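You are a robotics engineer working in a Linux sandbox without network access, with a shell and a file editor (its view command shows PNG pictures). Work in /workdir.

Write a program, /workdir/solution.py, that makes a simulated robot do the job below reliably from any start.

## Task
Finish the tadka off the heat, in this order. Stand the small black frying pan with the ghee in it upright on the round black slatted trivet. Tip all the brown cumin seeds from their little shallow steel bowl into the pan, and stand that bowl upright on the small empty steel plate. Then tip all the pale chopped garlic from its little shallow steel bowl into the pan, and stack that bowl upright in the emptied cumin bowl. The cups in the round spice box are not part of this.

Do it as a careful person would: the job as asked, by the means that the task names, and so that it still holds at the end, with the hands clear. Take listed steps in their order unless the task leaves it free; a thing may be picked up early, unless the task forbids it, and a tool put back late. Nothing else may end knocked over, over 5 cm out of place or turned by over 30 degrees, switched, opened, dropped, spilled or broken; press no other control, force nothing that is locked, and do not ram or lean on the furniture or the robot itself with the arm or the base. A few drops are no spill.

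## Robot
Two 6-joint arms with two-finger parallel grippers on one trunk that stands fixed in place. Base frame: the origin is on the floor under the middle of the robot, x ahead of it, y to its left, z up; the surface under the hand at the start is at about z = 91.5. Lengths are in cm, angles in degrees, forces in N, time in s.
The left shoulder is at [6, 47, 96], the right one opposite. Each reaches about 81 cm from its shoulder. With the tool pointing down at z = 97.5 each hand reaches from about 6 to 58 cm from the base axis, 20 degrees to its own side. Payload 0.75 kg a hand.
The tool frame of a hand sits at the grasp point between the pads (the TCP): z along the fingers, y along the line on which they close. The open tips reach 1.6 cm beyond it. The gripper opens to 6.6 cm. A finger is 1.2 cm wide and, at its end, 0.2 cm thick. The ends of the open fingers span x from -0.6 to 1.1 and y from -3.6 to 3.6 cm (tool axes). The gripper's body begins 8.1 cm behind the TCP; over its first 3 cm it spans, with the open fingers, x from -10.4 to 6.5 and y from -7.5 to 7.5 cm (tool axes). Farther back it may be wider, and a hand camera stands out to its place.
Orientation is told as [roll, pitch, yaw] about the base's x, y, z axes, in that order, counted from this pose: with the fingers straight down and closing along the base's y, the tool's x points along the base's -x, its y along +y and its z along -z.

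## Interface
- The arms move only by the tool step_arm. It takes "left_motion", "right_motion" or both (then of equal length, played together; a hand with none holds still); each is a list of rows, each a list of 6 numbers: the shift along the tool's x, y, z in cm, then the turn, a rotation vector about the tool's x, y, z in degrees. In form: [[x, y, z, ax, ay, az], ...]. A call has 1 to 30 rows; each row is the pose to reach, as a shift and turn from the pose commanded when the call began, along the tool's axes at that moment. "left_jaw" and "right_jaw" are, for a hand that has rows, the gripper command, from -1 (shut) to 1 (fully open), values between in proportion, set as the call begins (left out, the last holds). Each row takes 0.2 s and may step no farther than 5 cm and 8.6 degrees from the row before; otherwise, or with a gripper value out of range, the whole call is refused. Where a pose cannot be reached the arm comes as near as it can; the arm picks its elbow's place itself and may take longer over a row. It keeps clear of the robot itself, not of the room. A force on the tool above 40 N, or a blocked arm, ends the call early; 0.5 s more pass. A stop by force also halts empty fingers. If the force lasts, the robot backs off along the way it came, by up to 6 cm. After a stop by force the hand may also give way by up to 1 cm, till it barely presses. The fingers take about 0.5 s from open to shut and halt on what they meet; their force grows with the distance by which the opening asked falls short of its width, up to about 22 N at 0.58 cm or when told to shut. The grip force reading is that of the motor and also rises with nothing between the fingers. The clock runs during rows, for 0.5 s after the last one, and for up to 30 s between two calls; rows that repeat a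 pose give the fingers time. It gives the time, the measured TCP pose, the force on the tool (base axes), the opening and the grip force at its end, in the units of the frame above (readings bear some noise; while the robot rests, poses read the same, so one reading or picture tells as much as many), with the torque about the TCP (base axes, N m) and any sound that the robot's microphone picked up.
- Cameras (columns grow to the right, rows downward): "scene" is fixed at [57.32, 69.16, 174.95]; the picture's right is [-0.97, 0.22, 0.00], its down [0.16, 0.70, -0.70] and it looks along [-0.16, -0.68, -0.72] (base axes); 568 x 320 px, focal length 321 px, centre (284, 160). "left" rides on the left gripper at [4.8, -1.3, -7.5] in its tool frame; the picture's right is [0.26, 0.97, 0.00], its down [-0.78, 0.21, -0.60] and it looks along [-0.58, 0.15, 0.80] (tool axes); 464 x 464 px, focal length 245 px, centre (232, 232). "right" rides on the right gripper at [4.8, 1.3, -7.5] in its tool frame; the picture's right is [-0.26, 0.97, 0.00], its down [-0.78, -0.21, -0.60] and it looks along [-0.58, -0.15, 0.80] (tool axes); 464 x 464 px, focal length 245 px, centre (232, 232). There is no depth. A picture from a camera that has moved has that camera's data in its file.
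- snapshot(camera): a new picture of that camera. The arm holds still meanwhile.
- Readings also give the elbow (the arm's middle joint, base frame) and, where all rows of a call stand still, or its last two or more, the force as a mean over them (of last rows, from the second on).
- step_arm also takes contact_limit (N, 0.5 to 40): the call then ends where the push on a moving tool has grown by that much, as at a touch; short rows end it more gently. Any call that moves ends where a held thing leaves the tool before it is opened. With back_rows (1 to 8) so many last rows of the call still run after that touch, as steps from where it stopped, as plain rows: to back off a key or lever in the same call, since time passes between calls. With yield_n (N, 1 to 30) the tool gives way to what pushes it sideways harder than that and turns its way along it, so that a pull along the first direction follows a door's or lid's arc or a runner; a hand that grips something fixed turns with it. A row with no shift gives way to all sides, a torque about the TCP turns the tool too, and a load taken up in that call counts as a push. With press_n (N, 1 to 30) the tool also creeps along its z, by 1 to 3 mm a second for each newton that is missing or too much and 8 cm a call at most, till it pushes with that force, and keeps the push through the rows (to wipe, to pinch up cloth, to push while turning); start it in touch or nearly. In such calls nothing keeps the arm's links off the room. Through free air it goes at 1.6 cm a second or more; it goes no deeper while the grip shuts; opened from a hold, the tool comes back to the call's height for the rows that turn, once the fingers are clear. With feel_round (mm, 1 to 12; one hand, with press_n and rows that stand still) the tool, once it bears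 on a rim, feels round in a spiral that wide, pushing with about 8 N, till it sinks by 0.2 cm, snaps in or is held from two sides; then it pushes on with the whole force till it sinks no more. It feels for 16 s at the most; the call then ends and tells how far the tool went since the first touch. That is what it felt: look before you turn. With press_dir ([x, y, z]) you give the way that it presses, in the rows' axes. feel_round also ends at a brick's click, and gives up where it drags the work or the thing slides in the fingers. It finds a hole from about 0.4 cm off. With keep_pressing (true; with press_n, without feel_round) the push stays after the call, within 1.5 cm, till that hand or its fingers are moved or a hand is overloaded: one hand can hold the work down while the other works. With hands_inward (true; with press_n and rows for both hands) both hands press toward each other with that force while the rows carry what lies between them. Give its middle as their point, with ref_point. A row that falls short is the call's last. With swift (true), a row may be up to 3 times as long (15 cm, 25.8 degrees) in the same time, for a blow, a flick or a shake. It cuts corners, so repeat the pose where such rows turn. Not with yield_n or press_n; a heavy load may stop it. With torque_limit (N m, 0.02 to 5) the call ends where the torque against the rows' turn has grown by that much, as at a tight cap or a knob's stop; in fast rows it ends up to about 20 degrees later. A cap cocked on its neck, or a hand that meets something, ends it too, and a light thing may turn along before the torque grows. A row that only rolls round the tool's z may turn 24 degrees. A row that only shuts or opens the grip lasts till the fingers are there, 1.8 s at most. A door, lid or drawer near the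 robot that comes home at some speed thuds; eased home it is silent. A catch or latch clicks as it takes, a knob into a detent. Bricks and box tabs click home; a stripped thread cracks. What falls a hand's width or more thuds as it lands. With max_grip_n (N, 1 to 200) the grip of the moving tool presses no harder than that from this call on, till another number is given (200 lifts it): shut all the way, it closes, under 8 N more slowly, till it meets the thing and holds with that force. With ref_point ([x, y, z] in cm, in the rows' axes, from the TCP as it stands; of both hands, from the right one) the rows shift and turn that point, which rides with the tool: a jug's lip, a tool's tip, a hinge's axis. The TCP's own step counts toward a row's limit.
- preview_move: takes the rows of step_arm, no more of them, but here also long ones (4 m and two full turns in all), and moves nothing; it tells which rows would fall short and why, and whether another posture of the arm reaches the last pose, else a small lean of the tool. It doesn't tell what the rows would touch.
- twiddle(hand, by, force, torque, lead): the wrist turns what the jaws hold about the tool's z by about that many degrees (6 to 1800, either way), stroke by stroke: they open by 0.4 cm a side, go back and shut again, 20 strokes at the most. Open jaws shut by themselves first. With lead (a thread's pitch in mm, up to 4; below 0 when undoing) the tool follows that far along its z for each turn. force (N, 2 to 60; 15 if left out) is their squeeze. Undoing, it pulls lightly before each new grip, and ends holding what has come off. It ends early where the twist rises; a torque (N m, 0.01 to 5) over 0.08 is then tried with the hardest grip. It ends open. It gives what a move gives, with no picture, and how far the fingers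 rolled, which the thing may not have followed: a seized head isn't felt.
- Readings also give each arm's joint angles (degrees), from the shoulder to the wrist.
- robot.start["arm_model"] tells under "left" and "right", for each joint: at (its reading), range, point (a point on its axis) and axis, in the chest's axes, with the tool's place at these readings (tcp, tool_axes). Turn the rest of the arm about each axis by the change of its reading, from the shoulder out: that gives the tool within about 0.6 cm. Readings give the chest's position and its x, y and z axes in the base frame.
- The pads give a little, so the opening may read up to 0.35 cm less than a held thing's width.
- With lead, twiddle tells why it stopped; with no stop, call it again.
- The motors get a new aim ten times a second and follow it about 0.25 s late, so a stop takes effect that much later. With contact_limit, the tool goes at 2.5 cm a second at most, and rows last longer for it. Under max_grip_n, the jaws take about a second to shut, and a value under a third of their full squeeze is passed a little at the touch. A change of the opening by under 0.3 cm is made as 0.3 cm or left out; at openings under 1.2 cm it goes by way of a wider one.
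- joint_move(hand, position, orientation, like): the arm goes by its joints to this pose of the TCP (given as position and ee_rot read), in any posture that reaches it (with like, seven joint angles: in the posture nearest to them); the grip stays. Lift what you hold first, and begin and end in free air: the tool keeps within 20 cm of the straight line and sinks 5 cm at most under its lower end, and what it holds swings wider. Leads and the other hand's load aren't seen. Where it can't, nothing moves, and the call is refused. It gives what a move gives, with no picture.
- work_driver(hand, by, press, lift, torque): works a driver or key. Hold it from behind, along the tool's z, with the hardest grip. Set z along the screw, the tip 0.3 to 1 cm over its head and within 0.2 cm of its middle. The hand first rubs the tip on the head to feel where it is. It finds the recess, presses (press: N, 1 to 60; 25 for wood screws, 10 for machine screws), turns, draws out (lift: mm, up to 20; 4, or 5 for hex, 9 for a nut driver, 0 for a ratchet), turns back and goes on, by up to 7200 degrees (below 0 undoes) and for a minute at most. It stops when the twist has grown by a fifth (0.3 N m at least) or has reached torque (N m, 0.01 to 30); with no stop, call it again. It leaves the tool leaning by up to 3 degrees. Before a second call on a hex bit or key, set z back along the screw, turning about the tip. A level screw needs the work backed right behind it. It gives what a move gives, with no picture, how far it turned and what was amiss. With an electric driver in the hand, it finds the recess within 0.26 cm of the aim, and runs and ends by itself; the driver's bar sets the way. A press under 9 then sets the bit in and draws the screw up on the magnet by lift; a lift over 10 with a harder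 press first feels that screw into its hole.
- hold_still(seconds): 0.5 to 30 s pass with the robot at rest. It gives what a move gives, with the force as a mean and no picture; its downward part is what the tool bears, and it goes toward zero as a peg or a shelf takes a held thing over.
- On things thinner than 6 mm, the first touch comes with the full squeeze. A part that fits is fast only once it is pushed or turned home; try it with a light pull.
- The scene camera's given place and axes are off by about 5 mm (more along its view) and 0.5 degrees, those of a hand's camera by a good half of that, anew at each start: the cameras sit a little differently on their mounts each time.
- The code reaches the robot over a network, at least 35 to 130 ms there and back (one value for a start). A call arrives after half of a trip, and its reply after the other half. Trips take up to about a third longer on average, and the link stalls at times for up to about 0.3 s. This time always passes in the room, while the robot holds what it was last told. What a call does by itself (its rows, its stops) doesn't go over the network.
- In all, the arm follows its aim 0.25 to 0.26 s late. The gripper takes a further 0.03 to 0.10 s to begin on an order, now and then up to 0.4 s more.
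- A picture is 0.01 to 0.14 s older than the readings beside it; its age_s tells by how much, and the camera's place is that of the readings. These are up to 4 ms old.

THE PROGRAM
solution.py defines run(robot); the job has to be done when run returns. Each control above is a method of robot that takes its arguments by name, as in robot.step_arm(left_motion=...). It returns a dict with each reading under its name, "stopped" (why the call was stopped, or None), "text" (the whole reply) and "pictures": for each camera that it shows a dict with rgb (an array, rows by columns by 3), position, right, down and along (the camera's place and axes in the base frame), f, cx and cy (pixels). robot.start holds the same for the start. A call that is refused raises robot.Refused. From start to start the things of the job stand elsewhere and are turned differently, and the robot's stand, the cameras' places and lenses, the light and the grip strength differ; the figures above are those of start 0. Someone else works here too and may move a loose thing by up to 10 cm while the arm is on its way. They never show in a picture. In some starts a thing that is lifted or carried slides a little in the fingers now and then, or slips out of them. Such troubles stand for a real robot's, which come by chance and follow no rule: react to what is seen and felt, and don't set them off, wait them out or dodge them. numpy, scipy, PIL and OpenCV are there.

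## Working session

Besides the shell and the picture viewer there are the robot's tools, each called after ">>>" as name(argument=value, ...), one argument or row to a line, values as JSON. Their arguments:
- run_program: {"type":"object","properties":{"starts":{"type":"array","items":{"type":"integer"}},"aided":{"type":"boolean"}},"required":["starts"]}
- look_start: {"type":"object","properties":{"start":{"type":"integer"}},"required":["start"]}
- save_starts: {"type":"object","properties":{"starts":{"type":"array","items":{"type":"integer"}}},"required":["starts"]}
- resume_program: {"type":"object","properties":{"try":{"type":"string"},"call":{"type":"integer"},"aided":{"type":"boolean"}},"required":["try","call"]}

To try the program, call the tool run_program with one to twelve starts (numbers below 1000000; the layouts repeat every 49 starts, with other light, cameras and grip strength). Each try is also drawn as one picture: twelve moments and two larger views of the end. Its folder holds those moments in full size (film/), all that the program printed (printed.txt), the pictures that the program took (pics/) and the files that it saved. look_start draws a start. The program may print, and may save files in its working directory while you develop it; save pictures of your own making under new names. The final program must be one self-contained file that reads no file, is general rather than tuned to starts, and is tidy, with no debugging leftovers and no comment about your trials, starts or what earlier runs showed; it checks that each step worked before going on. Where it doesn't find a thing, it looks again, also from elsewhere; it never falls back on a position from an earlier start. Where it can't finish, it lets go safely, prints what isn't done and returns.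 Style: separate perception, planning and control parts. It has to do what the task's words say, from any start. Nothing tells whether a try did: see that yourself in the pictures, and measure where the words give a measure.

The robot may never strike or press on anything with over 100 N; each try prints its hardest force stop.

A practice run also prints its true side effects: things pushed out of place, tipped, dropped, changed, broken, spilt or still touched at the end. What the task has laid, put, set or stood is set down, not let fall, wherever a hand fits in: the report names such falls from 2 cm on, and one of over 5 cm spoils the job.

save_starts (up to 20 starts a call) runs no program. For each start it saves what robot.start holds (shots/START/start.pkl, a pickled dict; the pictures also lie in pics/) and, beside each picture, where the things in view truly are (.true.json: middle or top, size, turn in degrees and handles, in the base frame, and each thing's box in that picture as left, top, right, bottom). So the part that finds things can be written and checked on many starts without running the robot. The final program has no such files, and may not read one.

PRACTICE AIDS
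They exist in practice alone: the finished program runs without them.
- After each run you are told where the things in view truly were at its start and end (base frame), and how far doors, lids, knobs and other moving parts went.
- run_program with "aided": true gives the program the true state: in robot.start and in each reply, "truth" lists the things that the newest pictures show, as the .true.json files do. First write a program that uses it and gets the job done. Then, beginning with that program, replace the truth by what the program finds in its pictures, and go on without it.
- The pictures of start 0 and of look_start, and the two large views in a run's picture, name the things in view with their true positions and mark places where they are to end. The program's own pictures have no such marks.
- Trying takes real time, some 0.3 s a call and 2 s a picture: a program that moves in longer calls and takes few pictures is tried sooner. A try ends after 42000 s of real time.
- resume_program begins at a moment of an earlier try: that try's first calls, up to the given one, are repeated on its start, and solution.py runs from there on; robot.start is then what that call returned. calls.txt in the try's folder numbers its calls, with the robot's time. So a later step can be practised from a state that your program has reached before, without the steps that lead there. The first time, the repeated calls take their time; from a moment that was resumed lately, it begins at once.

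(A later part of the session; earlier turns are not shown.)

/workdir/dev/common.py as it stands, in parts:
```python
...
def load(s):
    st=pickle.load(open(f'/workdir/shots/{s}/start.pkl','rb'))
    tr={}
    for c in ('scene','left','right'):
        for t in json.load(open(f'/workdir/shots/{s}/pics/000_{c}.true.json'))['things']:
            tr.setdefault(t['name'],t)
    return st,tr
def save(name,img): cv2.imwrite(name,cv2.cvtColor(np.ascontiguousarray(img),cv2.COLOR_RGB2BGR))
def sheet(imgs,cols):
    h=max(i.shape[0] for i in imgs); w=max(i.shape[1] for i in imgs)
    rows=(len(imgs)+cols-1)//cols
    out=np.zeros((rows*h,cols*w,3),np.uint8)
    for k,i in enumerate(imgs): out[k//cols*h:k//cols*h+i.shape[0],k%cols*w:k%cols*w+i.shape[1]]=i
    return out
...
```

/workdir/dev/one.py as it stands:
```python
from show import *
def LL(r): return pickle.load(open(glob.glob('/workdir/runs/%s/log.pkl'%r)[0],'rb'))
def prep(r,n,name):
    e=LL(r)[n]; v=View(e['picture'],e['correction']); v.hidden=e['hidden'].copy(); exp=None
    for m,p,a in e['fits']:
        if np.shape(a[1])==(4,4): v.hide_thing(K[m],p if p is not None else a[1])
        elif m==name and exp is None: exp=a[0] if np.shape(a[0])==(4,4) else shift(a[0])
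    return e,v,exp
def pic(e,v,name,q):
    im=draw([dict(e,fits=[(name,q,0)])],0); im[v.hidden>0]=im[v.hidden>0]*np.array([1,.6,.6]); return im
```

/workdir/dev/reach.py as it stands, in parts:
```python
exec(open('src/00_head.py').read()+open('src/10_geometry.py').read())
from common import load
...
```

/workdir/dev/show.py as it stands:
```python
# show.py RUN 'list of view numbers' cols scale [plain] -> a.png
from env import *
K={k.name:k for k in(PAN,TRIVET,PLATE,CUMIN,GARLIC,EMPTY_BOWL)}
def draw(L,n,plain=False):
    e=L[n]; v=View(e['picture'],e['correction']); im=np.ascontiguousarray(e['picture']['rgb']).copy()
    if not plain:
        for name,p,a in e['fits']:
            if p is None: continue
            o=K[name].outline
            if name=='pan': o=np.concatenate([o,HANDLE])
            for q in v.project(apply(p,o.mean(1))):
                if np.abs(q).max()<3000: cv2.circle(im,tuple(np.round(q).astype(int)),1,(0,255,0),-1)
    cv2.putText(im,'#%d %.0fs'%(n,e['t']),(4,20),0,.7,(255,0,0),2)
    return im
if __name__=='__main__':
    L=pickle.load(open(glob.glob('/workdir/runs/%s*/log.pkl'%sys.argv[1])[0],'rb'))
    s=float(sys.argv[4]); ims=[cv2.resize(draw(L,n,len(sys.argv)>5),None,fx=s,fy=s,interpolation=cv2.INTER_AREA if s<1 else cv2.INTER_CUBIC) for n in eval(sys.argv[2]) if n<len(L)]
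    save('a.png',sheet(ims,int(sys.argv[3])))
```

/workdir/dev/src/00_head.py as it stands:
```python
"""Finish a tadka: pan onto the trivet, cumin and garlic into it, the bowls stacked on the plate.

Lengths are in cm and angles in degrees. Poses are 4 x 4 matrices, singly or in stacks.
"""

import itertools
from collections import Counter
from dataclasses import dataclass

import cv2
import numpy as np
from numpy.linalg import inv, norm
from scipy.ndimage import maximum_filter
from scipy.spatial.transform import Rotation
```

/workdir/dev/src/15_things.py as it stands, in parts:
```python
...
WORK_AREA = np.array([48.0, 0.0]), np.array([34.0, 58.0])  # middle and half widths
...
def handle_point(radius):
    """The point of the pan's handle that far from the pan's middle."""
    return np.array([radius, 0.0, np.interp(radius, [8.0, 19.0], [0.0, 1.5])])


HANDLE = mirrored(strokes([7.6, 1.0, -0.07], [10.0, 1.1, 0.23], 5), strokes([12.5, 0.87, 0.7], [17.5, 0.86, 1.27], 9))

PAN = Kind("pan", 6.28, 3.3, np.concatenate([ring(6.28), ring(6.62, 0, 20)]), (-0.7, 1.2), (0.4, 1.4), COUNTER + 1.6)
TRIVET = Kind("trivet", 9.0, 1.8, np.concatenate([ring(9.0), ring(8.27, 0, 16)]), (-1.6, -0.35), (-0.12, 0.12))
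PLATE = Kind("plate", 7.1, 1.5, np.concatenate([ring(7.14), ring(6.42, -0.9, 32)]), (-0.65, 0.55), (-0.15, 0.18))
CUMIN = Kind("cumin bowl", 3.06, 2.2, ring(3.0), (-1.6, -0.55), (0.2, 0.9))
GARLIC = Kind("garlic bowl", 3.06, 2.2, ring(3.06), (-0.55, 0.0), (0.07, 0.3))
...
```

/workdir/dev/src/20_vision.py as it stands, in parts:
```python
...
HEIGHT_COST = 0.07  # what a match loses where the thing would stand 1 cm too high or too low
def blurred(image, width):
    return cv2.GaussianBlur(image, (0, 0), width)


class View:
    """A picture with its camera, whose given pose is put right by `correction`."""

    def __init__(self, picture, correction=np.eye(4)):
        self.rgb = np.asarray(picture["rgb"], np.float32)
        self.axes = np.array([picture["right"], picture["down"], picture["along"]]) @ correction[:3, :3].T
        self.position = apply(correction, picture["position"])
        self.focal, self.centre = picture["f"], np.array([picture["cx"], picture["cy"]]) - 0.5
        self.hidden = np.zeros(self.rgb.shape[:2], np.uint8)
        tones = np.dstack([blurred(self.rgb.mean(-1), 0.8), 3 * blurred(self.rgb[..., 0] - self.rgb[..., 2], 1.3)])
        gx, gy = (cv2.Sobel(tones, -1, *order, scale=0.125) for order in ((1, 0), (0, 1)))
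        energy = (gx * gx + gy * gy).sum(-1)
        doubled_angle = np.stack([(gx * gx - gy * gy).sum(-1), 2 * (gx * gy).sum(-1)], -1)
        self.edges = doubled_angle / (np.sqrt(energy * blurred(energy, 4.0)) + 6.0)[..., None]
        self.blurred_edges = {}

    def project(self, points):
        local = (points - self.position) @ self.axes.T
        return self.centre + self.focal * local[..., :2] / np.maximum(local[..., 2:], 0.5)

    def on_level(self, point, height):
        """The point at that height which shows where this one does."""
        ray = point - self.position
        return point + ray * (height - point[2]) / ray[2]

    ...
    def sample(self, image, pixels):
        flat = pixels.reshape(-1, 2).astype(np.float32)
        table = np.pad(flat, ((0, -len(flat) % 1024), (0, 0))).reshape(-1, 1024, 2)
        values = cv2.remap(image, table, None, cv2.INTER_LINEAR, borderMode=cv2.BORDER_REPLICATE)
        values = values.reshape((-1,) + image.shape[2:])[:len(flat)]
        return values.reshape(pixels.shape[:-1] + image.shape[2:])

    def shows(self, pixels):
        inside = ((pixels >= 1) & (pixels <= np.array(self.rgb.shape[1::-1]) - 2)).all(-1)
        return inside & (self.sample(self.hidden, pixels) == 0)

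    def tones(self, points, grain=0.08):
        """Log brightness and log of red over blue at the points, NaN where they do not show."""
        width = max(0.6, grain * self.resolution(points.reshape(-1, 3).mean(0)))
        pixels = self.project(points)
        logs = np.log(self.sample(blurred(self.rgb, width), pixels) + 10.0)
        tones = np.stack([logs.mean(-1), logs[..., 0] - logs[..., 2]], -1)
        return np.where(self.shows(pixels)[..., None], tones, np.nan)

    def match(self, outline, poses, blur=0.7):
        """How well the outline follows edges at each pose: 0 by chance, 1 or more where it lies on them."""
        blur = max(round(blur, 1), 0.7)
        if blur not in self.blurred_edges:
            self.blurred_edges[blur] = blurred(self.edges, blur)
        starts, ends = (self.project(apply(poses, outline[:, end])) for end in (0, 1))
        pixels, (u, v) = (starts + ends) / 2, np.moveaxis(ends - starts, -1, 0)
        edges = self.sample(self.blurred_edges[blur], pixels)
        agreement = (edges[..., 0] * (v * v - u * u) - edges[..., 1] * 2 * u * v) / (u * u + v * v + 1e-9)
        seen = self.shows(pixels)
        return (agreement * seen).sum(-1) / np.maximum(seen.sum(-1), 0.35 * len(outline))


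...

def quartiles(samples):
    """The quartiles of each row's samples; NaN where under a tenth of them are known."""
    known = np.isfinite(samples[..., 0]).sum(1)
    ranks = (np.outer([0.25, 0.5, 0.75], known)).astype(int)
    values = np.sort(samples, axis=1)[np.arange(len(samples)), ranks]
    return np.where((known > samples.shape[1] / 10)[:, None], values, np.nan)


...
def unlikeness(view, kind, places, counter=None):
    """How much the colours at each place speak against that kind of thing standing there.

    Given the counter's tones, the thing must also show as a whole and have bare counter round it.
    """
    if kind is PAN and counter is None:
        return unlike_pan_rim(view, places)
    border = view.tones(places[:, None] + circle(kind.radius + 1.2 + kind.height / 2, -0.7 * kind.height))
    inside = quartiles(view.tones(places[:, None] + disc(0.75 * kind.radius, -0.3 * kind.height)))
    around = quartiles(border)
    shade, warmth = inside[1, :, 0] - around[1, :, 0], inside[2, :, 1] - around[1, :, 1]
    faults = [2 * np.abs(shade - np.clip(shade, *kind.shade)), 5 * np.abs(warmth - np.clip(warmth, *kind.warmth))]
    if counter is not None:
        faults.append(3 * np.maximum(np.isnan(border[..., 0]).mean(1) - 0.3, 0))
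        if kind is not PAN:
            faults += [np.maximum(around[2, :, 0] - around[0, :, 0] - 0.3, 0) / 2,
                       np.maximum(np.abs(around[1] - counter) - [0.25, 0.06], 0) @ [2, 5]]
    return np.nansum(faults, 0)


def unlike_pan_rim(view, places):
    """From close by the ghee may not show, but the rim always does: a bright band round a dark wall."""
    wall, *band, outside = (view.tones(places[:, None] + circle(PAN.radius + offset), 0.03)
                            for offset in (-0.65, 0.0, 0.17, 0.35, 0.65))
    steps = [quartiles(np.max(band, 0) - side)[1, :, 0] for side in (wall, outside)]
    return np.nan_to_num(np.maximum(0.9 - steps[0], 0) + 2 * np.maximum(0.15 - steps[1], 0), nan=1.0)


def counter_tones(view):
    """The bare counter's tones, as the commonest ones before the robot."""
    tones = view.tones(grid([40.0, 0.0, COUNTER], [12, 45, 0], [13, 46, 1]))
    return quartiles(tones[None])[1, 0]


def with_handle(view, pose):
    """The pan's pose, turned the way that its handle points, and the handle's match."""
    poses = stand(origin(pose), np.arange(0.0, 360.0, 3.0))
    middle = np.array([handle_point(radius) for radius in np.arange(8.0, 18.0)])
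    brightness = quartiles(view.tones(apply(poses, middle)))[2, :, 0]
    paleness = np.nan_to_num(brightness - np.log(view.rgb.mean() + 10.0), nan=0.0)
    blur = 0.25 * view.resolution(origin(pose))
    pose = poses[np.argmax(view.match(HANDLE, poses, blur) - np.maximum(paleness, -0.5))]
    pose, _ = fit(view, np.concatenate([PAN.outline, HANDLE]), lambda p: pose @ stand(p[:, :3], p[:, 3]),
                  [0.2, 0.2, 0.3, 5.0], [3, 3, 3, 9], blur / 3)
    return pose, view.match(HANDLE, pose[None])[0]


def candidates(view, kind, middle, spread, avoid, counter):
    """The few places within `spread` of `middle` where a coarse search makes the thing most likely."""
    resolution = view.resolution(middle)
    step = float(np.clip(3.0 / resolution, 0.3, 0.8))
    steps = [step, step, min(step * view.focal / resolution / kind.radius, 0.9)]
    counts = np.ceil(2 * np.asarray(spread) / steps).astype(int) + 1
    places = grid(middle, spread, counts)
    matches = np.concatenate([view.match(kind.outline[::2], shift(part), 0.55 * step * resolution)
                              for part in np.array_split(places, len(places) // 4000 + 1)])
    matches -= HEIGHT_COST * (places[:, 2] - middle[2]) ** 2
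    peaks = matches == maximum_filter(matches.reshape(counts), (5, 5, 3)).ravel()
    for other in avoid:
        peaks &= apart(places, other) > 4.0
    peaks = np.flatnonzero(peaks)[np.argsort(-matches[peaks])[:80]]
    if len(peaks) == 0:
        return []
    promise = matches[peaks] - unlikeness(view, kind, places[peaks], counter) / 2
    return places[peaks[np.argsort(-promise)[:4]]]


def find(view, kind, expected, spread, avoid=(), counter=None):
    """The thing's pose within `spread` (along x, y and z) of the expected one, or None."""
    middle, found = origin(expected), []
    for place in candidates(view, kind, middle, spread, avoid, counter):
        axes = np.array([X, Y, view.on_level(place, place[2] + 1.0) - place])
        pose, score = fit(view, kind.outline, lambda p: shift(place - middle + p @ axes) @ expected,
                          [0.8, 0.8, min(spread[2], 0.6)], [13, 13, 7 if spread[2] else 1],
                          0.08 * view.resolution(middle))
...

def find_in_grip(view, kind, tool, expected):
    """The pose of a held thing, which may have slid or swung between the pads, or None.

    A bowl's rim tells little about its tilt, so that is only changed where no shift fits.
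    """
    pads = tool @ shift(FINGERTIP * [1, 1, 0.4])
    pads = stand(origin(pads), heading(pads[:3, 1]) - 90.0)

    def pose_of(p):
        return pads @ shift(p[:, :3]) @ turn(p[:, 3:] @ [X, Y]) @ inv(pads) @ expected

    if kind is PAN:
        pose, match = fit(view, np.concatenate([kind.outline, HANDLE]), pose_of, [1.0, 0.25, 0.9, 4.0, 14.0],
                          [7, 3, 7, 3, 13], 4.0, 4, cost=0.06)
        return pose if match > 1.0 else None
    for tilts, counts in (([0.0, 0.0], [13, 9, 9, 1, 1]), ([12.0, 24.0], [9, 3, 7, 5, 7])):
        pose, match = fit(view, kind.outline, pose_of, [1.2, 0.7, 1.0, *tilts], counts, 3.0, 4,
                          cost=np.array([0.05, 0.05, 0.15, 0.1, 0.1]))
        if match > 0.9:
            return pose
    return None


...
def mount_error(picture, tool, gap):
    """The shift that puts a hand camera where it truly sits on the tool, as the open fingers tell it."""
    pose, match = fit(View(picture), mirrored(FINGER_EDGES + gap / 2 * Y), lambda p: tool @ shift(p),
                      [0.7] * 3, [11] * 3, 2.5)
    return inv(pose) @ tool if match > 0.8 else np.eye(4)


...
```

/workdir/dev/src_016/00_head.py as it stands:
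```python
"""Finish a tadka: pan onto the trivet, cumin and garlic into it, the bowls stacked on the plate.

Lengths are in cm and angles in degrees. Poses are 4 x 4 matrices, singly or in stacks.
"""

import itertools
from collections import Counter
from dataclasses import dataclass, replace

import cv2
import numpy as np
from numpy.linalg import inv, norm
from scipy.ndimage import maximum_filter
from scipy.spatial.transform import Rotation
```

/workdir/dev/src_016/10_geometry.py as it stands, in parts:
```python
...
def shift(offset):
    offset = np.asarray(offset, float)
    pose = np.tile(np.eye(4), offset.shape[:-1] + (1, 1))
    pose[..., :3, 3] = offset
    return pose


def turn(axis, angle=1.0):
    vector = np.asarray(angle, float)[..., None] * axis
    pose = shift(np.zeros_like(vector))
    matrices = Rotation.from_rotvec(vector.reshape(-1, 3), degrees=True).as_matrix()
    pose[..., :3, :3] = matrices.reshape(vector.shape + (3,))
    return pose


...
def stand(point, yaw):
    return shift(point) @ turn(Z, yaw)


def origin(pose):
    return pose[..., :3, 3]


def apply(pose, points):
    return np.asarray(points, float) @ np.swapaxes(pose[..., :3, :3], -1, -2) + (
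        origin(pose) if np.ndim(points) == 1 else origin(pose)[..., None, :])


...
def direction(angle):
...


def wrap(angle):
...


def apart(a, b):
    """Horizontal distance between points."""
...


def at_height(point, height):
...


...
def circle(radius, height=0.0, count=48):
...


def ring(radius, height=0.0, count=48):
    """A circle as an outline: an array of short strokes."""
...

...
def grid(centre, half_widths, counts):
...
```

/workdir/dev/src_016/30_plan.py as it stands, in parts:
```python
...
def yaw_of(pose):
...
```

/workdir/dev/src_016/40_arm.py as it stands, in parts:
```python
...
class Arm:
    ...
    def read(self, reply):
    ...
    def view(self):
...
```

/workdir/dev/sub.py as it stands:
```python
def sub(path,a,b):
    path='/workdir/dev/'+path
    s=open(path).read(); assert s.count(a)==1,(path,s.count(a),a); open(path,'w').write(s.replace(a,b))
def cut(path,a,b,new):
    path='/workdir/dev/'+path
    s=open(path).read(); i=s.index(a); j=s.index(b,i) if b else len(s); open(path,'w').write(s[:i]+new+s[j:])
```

View /workdir/dev/a.png

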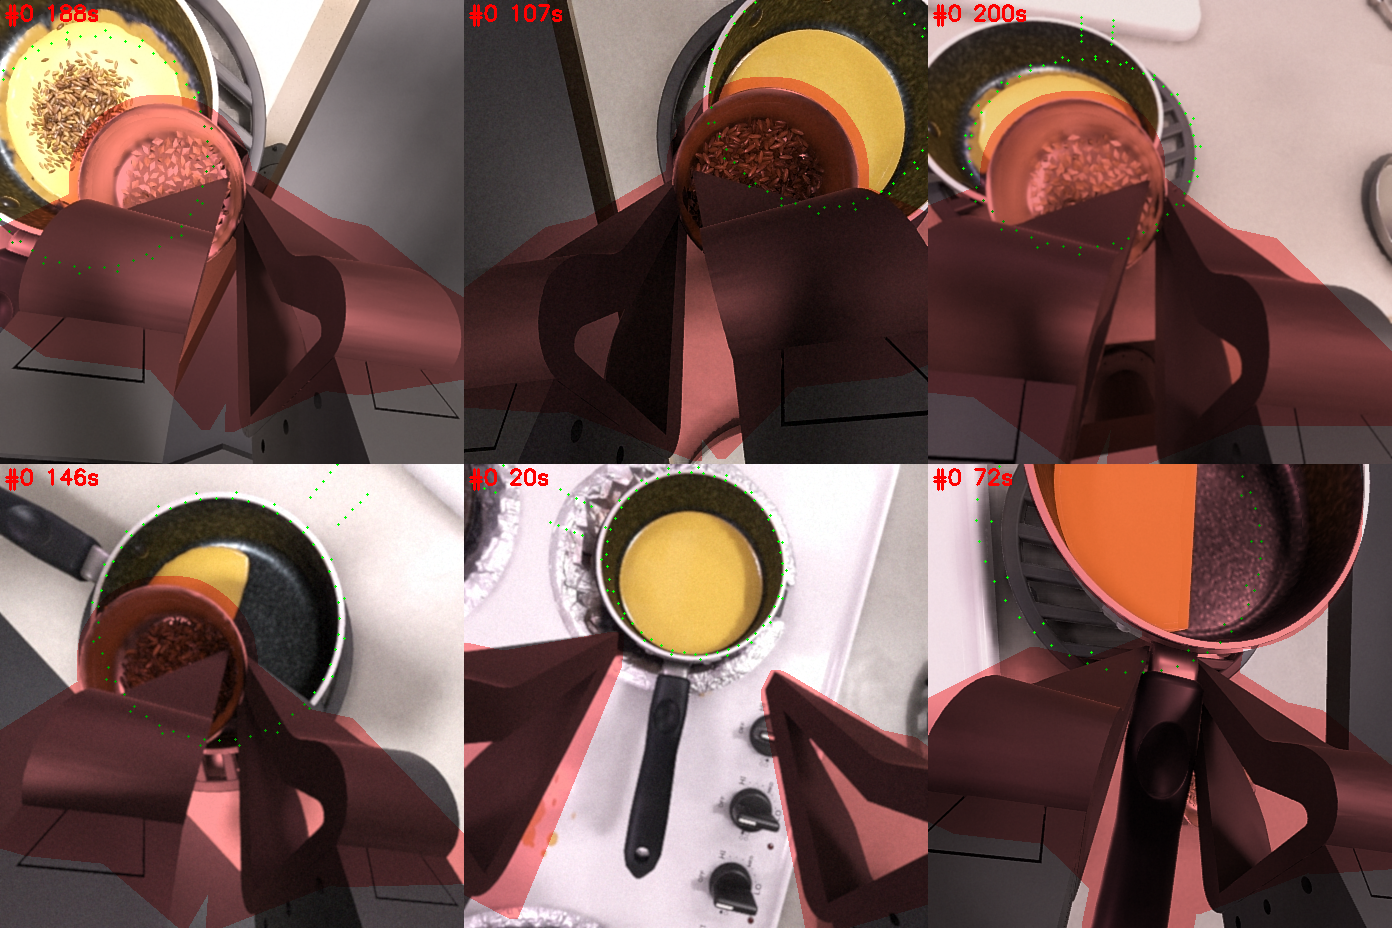

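```bash
cd /workdir/dev; python - <<'E'
from sub import *
sub('src/15_things.py','np.concatenate([ring(6.28), ring(6.62, 0, 20)])','ring(6.28)')
cut('src/20_vision.py','    def match(self, outline','def quartiles(','''    def score_strokes(self, outline, poses, field, agreement):
        """The mean, over the strokes that show, of how a field of pairs agrees with each stroke's direction."""
        starts, ends = (self.project(apply(poses, outline[:, end])) for end in (0, 1))
        pixels, along = (starts + ends) / 2, (ends - starts) / (norm(ends - starts, axis=-1, keepdims=True) + 1e-9)
        scores = agreement(*np.moveaxis(self.sample(field, pixels), -1, 0), *np.moveaxis(along, -1, 0))
        seen = self.shows(pixels)
        return (scores * seen).sum(-1) / np.maximum(seen.sum(-1), 0.35 * len(outline))

    def match(self, outline, poses, blur=0.7):
        """How well the outline follows edges at each pose: 0 by chance, 1 or more where it lies on them."""
        return self.score_strokes(outline, poses, blurred(self.edges, max(blur, 0.7)),
                                  lambda cos, sin, u, v: cos * (v * v - u * u) - sin * 2 * u * v)

    def brightening(self, outline, poses, blur=0.7):
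        """By how much, as a log, it is brighter just outside a ring than just inside it."""
        logs = np.log(blurred(self.rgb.mean(-1), max(blur, 0.7)) + 10.0)
        return self.score_strokes(outline, poses, np.dstack(slopes(logs)) * 2.5 * np.hypot(blur, 1.0),
                                  lambda gx, gy, u, v: gy * u - gx * v)


def fit(measure, outline, pose_of, half_widths, counts, blur, rounds=3, cost=0.0):
    """The best pose of an outline by a view's measure, and its score: a grid search, then on finer grids.

    `pose_of` turns rows of parameters into poses; `cost` is what the score loses at a half width.
    """
    half_widths, counts = np.asarray(half_widths, float), np.asarray(counts)
    rows, steps = grid(0.0, half_widths, counts), 2 * half_widths / np.maximum(counts - 1, 2)
    finer = np.where(half_widths > 0, 5, 1)
    for _ in range(rounds + 1):
        scores = measure(outline, pose_of(rows), blur)
        index = np.argmax(scores - ((rows / np.maximum(half_widths, 1e-6)) ** 2 * cost).sum(1))
        chosen, rows = rows[index], grid(rows[index], steps, finer)
        steps, blur = steps / 2, blur / 2
    return pose_of(chosen[None])[0], scores[index]


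''')
sub('src/20_vision.py','''        gx, gy = (cv2.Sobel(tones, -1, *order, scale=0.125) for order in ((1, 0), (0, 1)))
''','''        gx, gy = slopes(tones)
''')
sub('src/20_vision.py','''        self.blurred_edges = {}
''','')
sub('src/20_vision.py','''class View:''','''def slopes(image):
    return [cv2.Sobel(image, -1, *order, scale=0.125) for order in ((1, 0), (0, 1))]


class View:''')
cut('src/20_vision.py','def unlike_pan_rim(','def counter_tones(','')
sub('src/20_vision.py','''    if kind is PAN and counter is None:
        return unlike_pan_rim(view, places)
''','')
cut('src/20_vision.py','def with_handle(','def find_in_grip(','''def with_handle(view, pose):
    """The pan's pose, turned the way that its handle points, and the handle's match."""
    poses = stand(origin(pose), np.arange(0.0, 360.0, 3.0))
    middle = np.array([handle_point(radius) for radius in np.arange(8.0, 18.0)])
    brightness = quartiles(view.tones(apply(poses, middle)))[2, :, 0]
    paleness = np.nan_to_num(brightness - np.log(view.rgb.mean() + 10.0), nan=0.0)
    blur = 0.25 * view.resolution(origin(pose))
    pose = poses[np.argmax(view.match(HANDLE, poses, blur) - np.maximum(paleness, -0.5))]
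    _, match = fit(view.match, HANDLE, lambda p: pose @ stand(p[:, :3], p[:, 3]), [0, 0.4, 1, 5], [1, 5, 5, 7], blur / 2)
    return fit(view.match, HANDLE, lambda p: pose @ turn(Z, p[:, 0]), [5.0], [11], blur / 2, 2)[0], match


def matches(view, measure, kind, expected, spread, avoid, doubt):
    """The thing's likeliest poses within `spread` (along x, y and z) of the expected one, each with its score.

    `doubt` tells how much else speaks against each of some places.
    """
    middle = origin(expected)
    resolution = view.resolution(middle)
    step = float(np.clip(3.0 / resolution, 0.3, 0.8))
    steps = [step, step, min(step * view.focal / resolution / kind.radius, 0.9)]
    counts = np.ceil(2 * np.asarray(spread) / steps).astype(int) + 1
    places = grid(middle, spread, counts)
    scores = np.concatenate([measure(kind.outline[::2], shift(part), 0.55 * step * resolution)
                             for part in np.array_split(places, len(places) // 4000 + 1)])
    scores -= HEIGHT_COST * (places[:, 2] - middle[2]) ** 2
    peaks = scores == maximum_filter(scores.reshape(counts), (5, 5, 3)).ravel()
    for other in avoid:
        peaks &= apart(places, other) > 4.0
    peaks = np.flatnonzero(peaks)[np.argsort(-scores[peaks])[:80]]
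    if len(peaks):
        for place in places[peaks[np.argsort(doubt(places[peaks]) / 2 - scores[peaks])[:4]]]:
            axes = np.array([X, Y, view.on_level(place, place[2] + 1.0) - place])
            pose, score = fit(measure, kind.outline, lambda p: shift(place - middle + p @ axes) @ expected,
                              [0.8, 0.8, min(spread[2], 0.6)], [13, 13, 7 if spread[2] else 1], 0.08 * resolution)
            yield pose, score - doubt(origin(pose)[None])[0]


def likeliest(found, height):
    """Of poses with their scores, the best that is good enough, or None."""
    good = [(score - HEIGHT_COST * (origin(pose)[2] - height) ** 2, pose) for pose, score in found if score > 0.6]
    return max(good, key=lambda pair: pair[0], default=(0.0, None))[1]


def search(view, kind, avoid):
    """The pose of a thing that stands anywhere in the work area, or None."""
    counter, middle = counter_tones(view), shift(at_height(WORK_AREA[0], kind.top))
    found = matches(view, view.match, kind, middle, [*WORK_AREA[1], 0.0], avoid,
                    lambda places: unlikeness(view, kind, places, counter))
    if kind is PAN:
        found = [(turned, min(score, handle + 0.3))
                 for pose, score in found for turned, handle in [with_handle(view, pose)]]
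    return likeliest(found, kind.top)


def find(view, kind, expected, spread, avoid=()):
    """The pose of a thing near the expected one in a close view, or None.

    From close by the ghee may not show, so the pan is known by its bright rim round a dark wall.
    """
    height = origin(expected)[2]
    if kind is not PAN:
        return likeliest(matches(view, view.match, kind, expected, spread, avoid,
                                 lambda places: unlikeness(view, kind, places)), height)
    pose = likeliest(matches(view, view.brightening, kind, expected, spread, avoid,
                             lambda places: np.full(len(places), 0.3)), height)
    if pose is not None:
        turned, handle = with_handle(view, pose)
        return turned if handle > 0.7 else pose
    return None


''')
s=open('src/20_vision.py').read()
s=s.replace('fit(view, np.concatenate([kind.outline, HANDLE])','fit(view.match, np.concatenate([kind.outline, HANDLE])').replace('fit(view, kind.outline, pose_of','fit(view.match, kind.outline, pose_of').replace('fit(View(picture), mirrored','fit(View(picture).match, mirrored')
open('src/20_vision.py','w').write(s)
E
cat > pantest.py <<'E'
from one import *
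rows=[]
for r in sorted(glob.glob('/workdir/runs/01[126]_*/log.pkl')):
    run=r.split('/')[3]; L=LL(run); out=[]
    for n,e in enumerate(L):
        if 'tool' in e and any(m=='pan' and np.shape(a[1])!=(4,4) and a[1][2] for m,p,a in e['fits']):
            e,v,exp=prep(run,n,'pan'); exp[2,3]=96.4
            f=sorted(matches(v,v.brightening,PAN,exp,[2,2,1.3],(),lambda p:np.zeros(len(p))),key=lambda x:-x[1])
            p=f[0][0]; o=[s for q,s in f if norm(origin(q)-origin(p))>1]; t,h=with_handle(v,p)
            print(run,n,'gap %.1f'%e['gap'],origin(p).round(1),'%.2f next %.2f'%(f[0][1],max(o,default=0)),'yaw %.0f h %.1f'%(yaw_of(t),h))
E
python pantest.py 2>&1 | awk '{printf "%s | ", $0; if (NR%2==0) print ""}' | sed 's/_start/_/g' | cut -c1-170
```

```text
011_0 6 gap 6.6 [68.9 12.2 97. ] 0.65 next 0.24 yaw 97 h 1.1 | 011_0 7 gap 6.6 [68.7 13.  97. ] 0.55 next 0.31 yaw 98 h 0.9 | 
011_0 10 gap 6.5 [67.  12.7 95.9] 0.94 next 0.42 yaw 106 h 1.1 | 011_0 11 gap 6.5 [67.3 12.5 96.9] 0.86 next 0.10 yaw 108 h 1.0 | 
011_0 12 gap 6.6 [68.  12.6 96.2] 1.01 next 0.44 yaw 119 h 1.0 | 011_0 13 gap 6.6 [68.  13.  96.6] 1.06 next 0.12 yaw 121 h 1.0 | 
011_0 16 gap 6.6 [40.1  7.2 95.5] 1.11 next 0.40 yaw 119 h 1.1 | 011_0 20 gap 0.5 [40.8  5.2 96.4] 0.99 next 0.13 yaw 119 h 1.2 | 
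011_0 27 gap 0.4 [37.8  7.2 98. ] 0.22 next 0.17 yaw 164 h 0.0 | 012_1 6 gap 6.6 [61.8 11.9 95.3] 0.69 next 0.47 yaw 95 h 1.0 | 
012_1 7 gap 6.6 [62.2 11.9 95.5] 0.60 next 0.44 yaw 97 h 1.0 | 012_1 8 gap 6.6 [62.3 11.8 96.5] 0.59 next 0.32 yaw 96 h 1.1 | 
012_1 11 gap 6.6 [32.1 15.1 96.5] 0.86 next 0.27 yaw 100 h 1.1 | 012_1 22 gap 0.5 [33.9 14.8 96.6] 1.12 next 0.09 yaw 102 h 1.4 | 
012_16 7 gap 6.6 [62.1 17.5 95.4] 0.99 next 0.54 yaw 96 h 1.0 | 012_16 8 gap 6.6 [62.3 17.4 95.4] 0.78 next 0.14 yaw 95 h 1.0 | 
012_16 9 gap 6.6 [62.5 17.4 96.2] 0.72 next 0.14 yaw 97 h 1.0 | 012_16 10 gap 6.6 [62.1 17.6 95.3] 1.00 next 0.61 yaw 95 h 1.0 | 
012_16 11 gap 6.6 [62.3 17.5 95.4] 0.71 next 0.62 yaw 95 h 1.0 | 012_16 12 gap 6.6 [62.4 17.4 96.3] 0.77 next 0.15 yaw 97 h 1.1 | 
012_16 15 gap 6.6 [30.2 11.7 96.3] 1.03 next 0.34 yaw 96 h 1.0 | 012_16 21 gap 0.3 [30.5 11.6 96.3] 1.19 next 0.25 yaw -120 h 0.3 | 
012_16 35 gap 0.5 [31.1 10.8 97.8] 0.36 next 0.34 yaw 116 h 0.2 | 012_19 6 gap 6.6 [74.5 17.9 96.5] 0.87 next 0.29 yaw 98 h 1.1 | 
012_19 7 gap 6.6 [73.9 18.2 97. ] 1.06 next 0.31 yaw 97 h 1.0 | 012_19 8 gap 6.6 [73.4 18.6 97.4] 1.00 next 0.39 yaw 97 h 1.0 | 
012_19 9 gap 6.6 [73.2 17.2 95.9] 1.09 next 0.55 yaw 127 h 0.9 | 012_19 10 gap 6.6 [73.4 17.7 96. ] 1.05 next 0.54 yaw 128 h 1.0 | 
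012_19 11 gap 6.6 [73.8 18.1 96.5] 1.11 next 0.50 yaw 128 h 1.0 | 012_19 12 gap 6.6 [74.4 18.7 95.8] 1.25 next 0.49 yaw 141 h 0.9 | 
012_19 13 gap 6.6 [74.3 18.7 96.1] 1.25 next 0.52 yaw 141 h 1.0 | 012_19 14 gap 6.6 [74.3 18.8 96. ] 1.14 next 0.46 yaw 139 h 0.8 | 
012_19 17 gap 6.6 [49.7  7.  96.4] 1.39 next 0.27 yaw 73 h 1.1 | 012_19 28 gap 0.5 [48.5  7.8 96.6] 1.44 next 0.17 yaw 155 h 0.9 | 
012_19 45 gap 0.6 [48.2  7.9 96.4] 1.38 next 0.27 yaw 75 h 0.9 | 012_4 6 gap 6.6 [68.6 12.4 96.4] 0.87 next 0.37 yaw 95 h 1.1 | 
012_4 7 gap 6.6 [68.6 12.6 96.5] 0.81 next 0.50 yaw 95 h 1.2 | 012_4 8 gap 6.6 [68.5 12.7 96.7] 0.69 next 0.32 yaw 96 h 1.1 | 
012_4 9 gap 6.6 [68.7 13.5 95.4] 0.96 next 0.41 yaw 119 h 1.1 | 012_4 10 gap 6.6 [68.8 13.4 95.8] 0.90 next 0.09 yaw 119 h 1.2 | 
012_4 11 gap 6.6 [68.9 13.3 96.1] 0.79 next 0.16 yaw 122 h 0.8 | 012_4 14 gap 6.5 [42.3 16.9 96. ] 1.36 next 0.14 yaw 117 h 1.1 | 
012_4 25 gap 0.4 [42.4 18.1 96.7] 1.12 next 0.22 yaw 148 h 0.5 | 012_4 41 gap 0.2 [42.1 17.5 96.1] 1.40 next 0.45 yaw 119 h 1.4 | 
016_1 6 gap 6.6 [61.9 11.9 95.3] 0.67 next 0.48 yaw 96 h 1.0 | 016_1 7 gap 6.6 [62.2 11.9 96.2] 0.59 next 0.43 yaw 98 h 0.8 | 
016_1 8 gap 6.6 [62.5 11.9 96.7] 0.60 next 0.14 yaw 97 h 1.1 | 016_1 9 gap 6.6 [61.9 11.9 95.2] 0.80 next 0.47 yaw 96 h 1.0 | 
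016_1 10 gap 6.6 [62.2 11.9 96. ] 0.58 next 0.45 yaw 98 h 0.8 | 016_1 11 gap 6.6 [62.5 11.9 97.4] 0.64 next 0.17 yaw 97 h 1.0 | 
016_1 14 gap 6.6 [32.8 14.6 96.2] 1.06 next 0.35 yaw 102 h 1.0 | 016_1 25 gap 0.6 [34.8 14.5 96.6] 1.27 next 0.23 yaw 108 h 1.3 | 
016_1 32 gap 0.4 [34.9 14.6 96.5] 1.28 next 0.18 yaw 111 h 1.3 | 016_1 39 gap 0.6 [34.9 14.5 96.3] 1.28 next 0.19 yaw 109 h 1.3 | 
016_1 46 gap 0.5 [35.  14.5 96.4] 1.30 next 0.14 yaw 108 h 1.4 | 016_19 6 gap 6.6 [74.3 17.9 96.6] 1.00 next 0.14 yaw 98 h 1.3 | 
016_19 7 gap 6.6 [74.2 18.  95.9] 0.91 next 0.55 yaw 98 h 1.1 | 016_19 8 gap 6.6 [73.6 18.4 96.5] 1.17 next 0.65 yaw 98 h 1.0 | 
016_19 9 gap 6.6 [72.6 17.8 94.7] 1.09 next 0.57 yaw 132 h 1.0 | 016_19 10 gap 6.6 [73.  18.2 96.2] 0.99 next 0.58 yaw 132 h 1.1 | 
016_19 11 gap 6.6 [73.5 18.6 96.6] 0.96 next 0.27 yaw 134 h 1.2 | 016_19 18 gap 6.6 [73.9 18.7 96.1] 0.97 next 0.14 yaw 132 h 1.0 | 
016_19 19 gap 6.6 [73.8 18.6 96.1] 0.95 next 0.58 yaw 132 h 1.0 | 016_19 20 gap 6.6 [73.5 18.5 95.9] 1.02 next 0.60 yaw 131 h 1.1 | 
016_19 23 gap 6.6 [49.5  6.5 96.5] 1.22 next 0.48 yaw 76 h 1.0 | 016_19 34 gap 0.6 [48.3  7.3 96.7] 1.35 next 0.16 yaw 75 h 1.0 | 
016_19 49 gap 0.5 [48.7  7.3 96.9] 1.20 next 0.59 yaw 150 h 0.7 | 016_23 7 gap 6.6 [63.3 17.6 96.3] 1.09 next 0.49 yaw 94 h 1.0 | 
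016_23 8 gap 6.6 [63.2 17.7 96.2] 1.08 next 0.58 yaw 94 h 1.1 | 016_23 9 gap 6.6 [62.9 17.7 96.1] 1.04 next 0.62 yaw 96 h 1.1 | 
016_23 12 gap 6.6 [34.2 11.2 96.5] 1.22 next 0.23 yaw 96 h 0.9 | 016_23 18 gap 0.5 [34.2 12.1 97.4] 0.52 next 0.31 yaw -121 h 0.4 | 
016_23 29 gap 0.5 [33.5 10.8 97.5] 0.67 next 0.17 yaw 96 h 0.4 | 016_26 7 gap 6.6 [66.9 12.  95.7] 1.00 next 0.41 yaw 90 h 1.0 | 
016_26 8 gap 6.6 [67.  12.2 96.6] 0.91 next 0.24 yaw 92 h 0.9 | 016_26 9 gap 6.6 [67.3 12.  96. ] 0.83 next 0.31 yaw 90 h 1.0 | 
016_26 10 gap 6.6 [66.9 12.2 96.2] 1.09 next 0.62 yaw 90 h 1.0 | 016_26 11 gap 6.6 [67.  12.2 96.4] 0.86 next 0.14 yaw 92 h 0.9 | 
016_26 12 gap 6.6 [67.3 12.  96. ] 0.84 next 0.41 yaw 92 h 1.0 | 016_26 13 gap 6.6 [68.7 12.5 96.4] 1.17 next 0.47 yaw 123 h 0.9 | 
016_26 14 gap 6.6 [68.5 12.5 96.4] 1.21 next 0.53 yaw 123 h 1.0 | 016_26 15 gap 6.6 [68.3 12.5 96.5] 1.27 next 0.18 yaw 122 h 1.0 | 
016_26 18 gap 6.6 [39.8 14.8 96.2] 1.15 next 0.42 yaw 125 h 1.1 | 016_34 6 gap 6.6 [64.1 13.  95.7] 1.42 next 0.47 yaw 102 h 1.2 | 
016_34 7 gap 6.6 [64.  12.7 96.6] 1.39 next 0.57 yaw 102 h 0.9 | 016_34 8 gap 6.6 [63.9 12.5 96.5] 1.36 next 0.56 yaw 102 h 1.0 | 
016_34 11 gap 6.6 [28.5 -2.8 96.2] 1.30 next 0.40 yaw 64 h 1.1 | 016_34 17 gap 0.5 [28.7 -1.8 96.3] 1.01 next 0.13 yaw -109 h 0.2 | 
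016_34 18 gap 0.5 [28.8 -1.7 96.2] 1.04 next 0.20 yaw -82 h 0.1 | 016_4 6 gap 6.6 [68.6 12.5 96.4] 0.99 next 0.39 yaw 95 h 1.1 | 
016_4 7 gap 6.6 [68.6 12.6 96.4] 0.91 next 0.43 yaw 95 h 1.1 | 016_4 8 gap 6.6 [68.5 12.8 96.7] 0.83 next 0.34 yaw 96 h 0.9 | 
016_4 9 gap 6.6 [68.5 13.1 95.5] 0.98 next 0.41 yaw 119 h 1.1 | 016_4 10 gap 6.6 [68.6 13.1 96.7] 0.96 next 0.20 yaw 119 h 1.1 | 
016_4 11 gap 6.6 [68.8 13.1 96.6] 0.93 next 0.10 yaw 122 h 0.8 | 016_4 14 gap 6.6 [43.3 17.3 96.1] 1.00 next 0.32 yaw 117 h 1.1 | 
016_4 25 gap 0.5 [43.2 18.4 96.4] 0.84 next 0.31 yaw 115 h 0.9 | 016_4 42 gap 0.3 [43.1 17.9 95.4] 0.96 next 0.20 yaw 126 h 0.3 | 
```

```bash
cd /workdir/dev; python - <<'E'
from sub import *
cut('src/20_vision.py','def find(view','def find_in_grip(','''def find(view, kind, expected, spread, avoid=()):
    """The pose of a thing near the expected one in a close view, or None. Its turn is left as it was."""
    if kind is PAN:
        measure, doubt = view.brightening, partial(unlike_pan_rim, view)
    else:
        measure, doubt = view.match, partial(unlikeness, view, kind)
    return likeliest(matches(view, measure, kind, expected, spread, avoid, doubt), origin(expected)[2])


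''')
sub('src/20_vision.py','''def counter_tones(''','''def unlike_pan_rim(view, places):
    """From close by the ghee may not show, but the pan's rim does: a bright band round a dark wall."""
    wall, *band = (view.tones(places[:, None] + circle(PAN.radius + offset), 0.03) for offset in (-0.65, 0.0, 0.17, 0.35))
    contrast = np.nan_to_num(quartiles(np.max(band, 0) - wall)[1, :, 0])
    return np.maximum(2 * (0.9 - contrast), -0.3)


def counter_tones(''')
sub('src/20_vision.py','''    found = matches(view, view.match, kind, middle, [*WORK_AREA[1], 0.0], avoid,
                    lambda places: unlikeness(view, kind, places, counter))''','''    found = matches(view, view.match, kind, middle, [*WORK_AREA[1], 0.0], avoid,
                    partial(unlikeness, view, kind, counter=counter))''')
sub('src/00_head.py','from dataclasses import dataclass\n','from dataclasses import dataclass\nfrom functools import partial\n')
E
cat > pantest.py <<'E'
from one import *
lo=[]
for r in sorted(glob.glob('/workdir/runs/%s/log.pkl'%sys.argv[1])):
    run=r.split('/')[3]; L=LL(run)
    for n,e in enumerate(L):
        if 'tool' in e and any(m=='pan' and np.shape(a[1])!=(4,4) and a[1][2] for m,p,a in e['fits']):
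            e,v,exp=prep(run,n,'pan'); exp[2,3]=96.4
            f=sorted(matches(v,v.brightening,PAN,exp,[2,2,1.3],(),partial(unlike_pan_rim,v)),key=lambda x:-x[1])
            lo.append((round(f[0][1],2),run,n,round(e['gap'],1),origin(f[0][0]).round(1),unlike_pan_rim(v,origin(f[0][0])[None])))
for l in sorted(lo,key=lambda x:x[0])[:10]: print(*l)
E
python pantest.py '01[126]_*'
cat > scenetest.py <<'E'
from env import *
import json
TN={'small frying pan':PAN,'trivet':TRIVET,'chilli plate':PLATE,'cumin bowl':CUMIN,'garlic bowl':GARLIC}
bad=[];yaws=[]
for s in range(int(sys.argv[1]),int(sys.argv[2])):
    st=pickle.load(open('/workdir/shots/%d/start.pkl'%s,'rb')); v=View(st['pictures']['scene'])
    T=json.load(open(glob.glob('/workdir/shots/%d/pics/*scene.true.json'%s)[0])); T=T if isinstance(T,list) else next(x for x in T.values() if isinstance(x,list))
    T={t['name']:t for t in T}; lay={}
    for nm,k in TN.items():
        p=search(v,k,[origin(q) for o,q in lay.items() if abs(o.radius-k.radius)<1])
        t=T.get(nm)
        if p is None: bad.append((s,k.name,'none')); continue
        lay[k]=p
        if t:
            c=np.array(t['centre'])-(6.65*direction(t['yaw']) if k is PAN else 0)
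            if apart(c,origin(p))>4: bad.append((s,k.name,'WRONG %.0f'%apart(c,origin(p))))
            if k is PAN: yaws.append(round(float(wrap(yaw_of(p)-t['yaw']))))
        else: bad.append((s,k.name,'no truth'))
print(bad,yaws)
E
(python scenetest.py 0 20 & python scenetest.py 20 40; wait) 2>&1 | tail
```

```text
-1.18 011_start0 27 0.4 [40.6  8.4 97. ] [1.35]
0.24 012_start4 8 6.6 [68.6 15.1 96.9] [0.08]
0.42 016_start1 10 6.6 [62.2 11.9 96. ] [0.16]
0.61 011_start0 7 6.6 [68.5 15.  97.5] [-0.3]
0.66 012_start16 35 0.5 [31.1 10.8 97.8] [-0.3]
0.77 016_start26 9 6.6 [67.1 12.1 96.2] [-0.02]
0.82 016_start23 18 0.5 [34.2 12.1 97.4] [-0.3]
0.89 012_start1 8 6.6 [62.3 11.8 96.5] [-0.3]
0.89 016_start1 7 6.6 [62.2 11.9 96.2] [-0.3]
0.9 012_start1 7 6.6 [62.2 11.9 95.5] [-0.3]
[(16, 'garlic bowl', 'none')] [0, 0, 1, 1, -2, 0, 1, 0, -2, 0, -2, 0, 0, 1, 2, 0, 2, 0, 0, 0]
[(23, 'garlic bowl', 'none'), (26, 'plate', 'none')] [-1, -2, 0, 0, -2, -1, 0, 0, 0, 1, 1, 0, 0, 0, 0, 1, 1, -1, -1, 0]
```

```bash
cd /workdir/dev; python - <<'E'
from one import *
ims=[]
for r,n in(('012_start4',8),('011_start0',7),('016_start1',10)):
    e,v,exp=prep(r,n,'pan'); exp[2,3]=96.4
    f=list(matches(v,v.brightening,PAN,exp,[2,2,1.3],(),lambda p:np.zeros(len(p))))
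    for p,s in f: print(r,origin(p),'%.2f'%s,unlike_pan_rim(v,origin(p)[None]))
    p=max(f,key=lambda x:x[1])[0]
    ims.append(pic(e,v,'pan',p))
save('a.png',sheet(ims,3))
E
```

```text
012_start4 [68.52 12.75 96.73] 0.69 [0.69]
012_start4 [68.58 15.07 96.88] 0.32 [0.08]
012_start4 [68.52 14.85 96.38] 0.27 [0.06]
012_start4 [67.46 11.91 97.83] 0.12 [1.73]
011_start0 [68.68 13.   96.95] 0.55 [0.55]
011_start0 [68.55 15.   97.5 ] 0.31 [-0.3]
011_start0 [69.21 14.15 97.15] 0.22 [0.93]
011_start0 [66.42 10.8  96.78] 0.09 [1.82]
016_start1 [62.23 11.85 96.02] 0.58 [0.16]
016_start1 [62.48 12.01 97.18] 0.45 [0.32]
016_start1 [62.95 13.34 96.69] 0.15 [0.53]
016_start1 [63.61 10.65 97.46] 0.09 [1.69]
```

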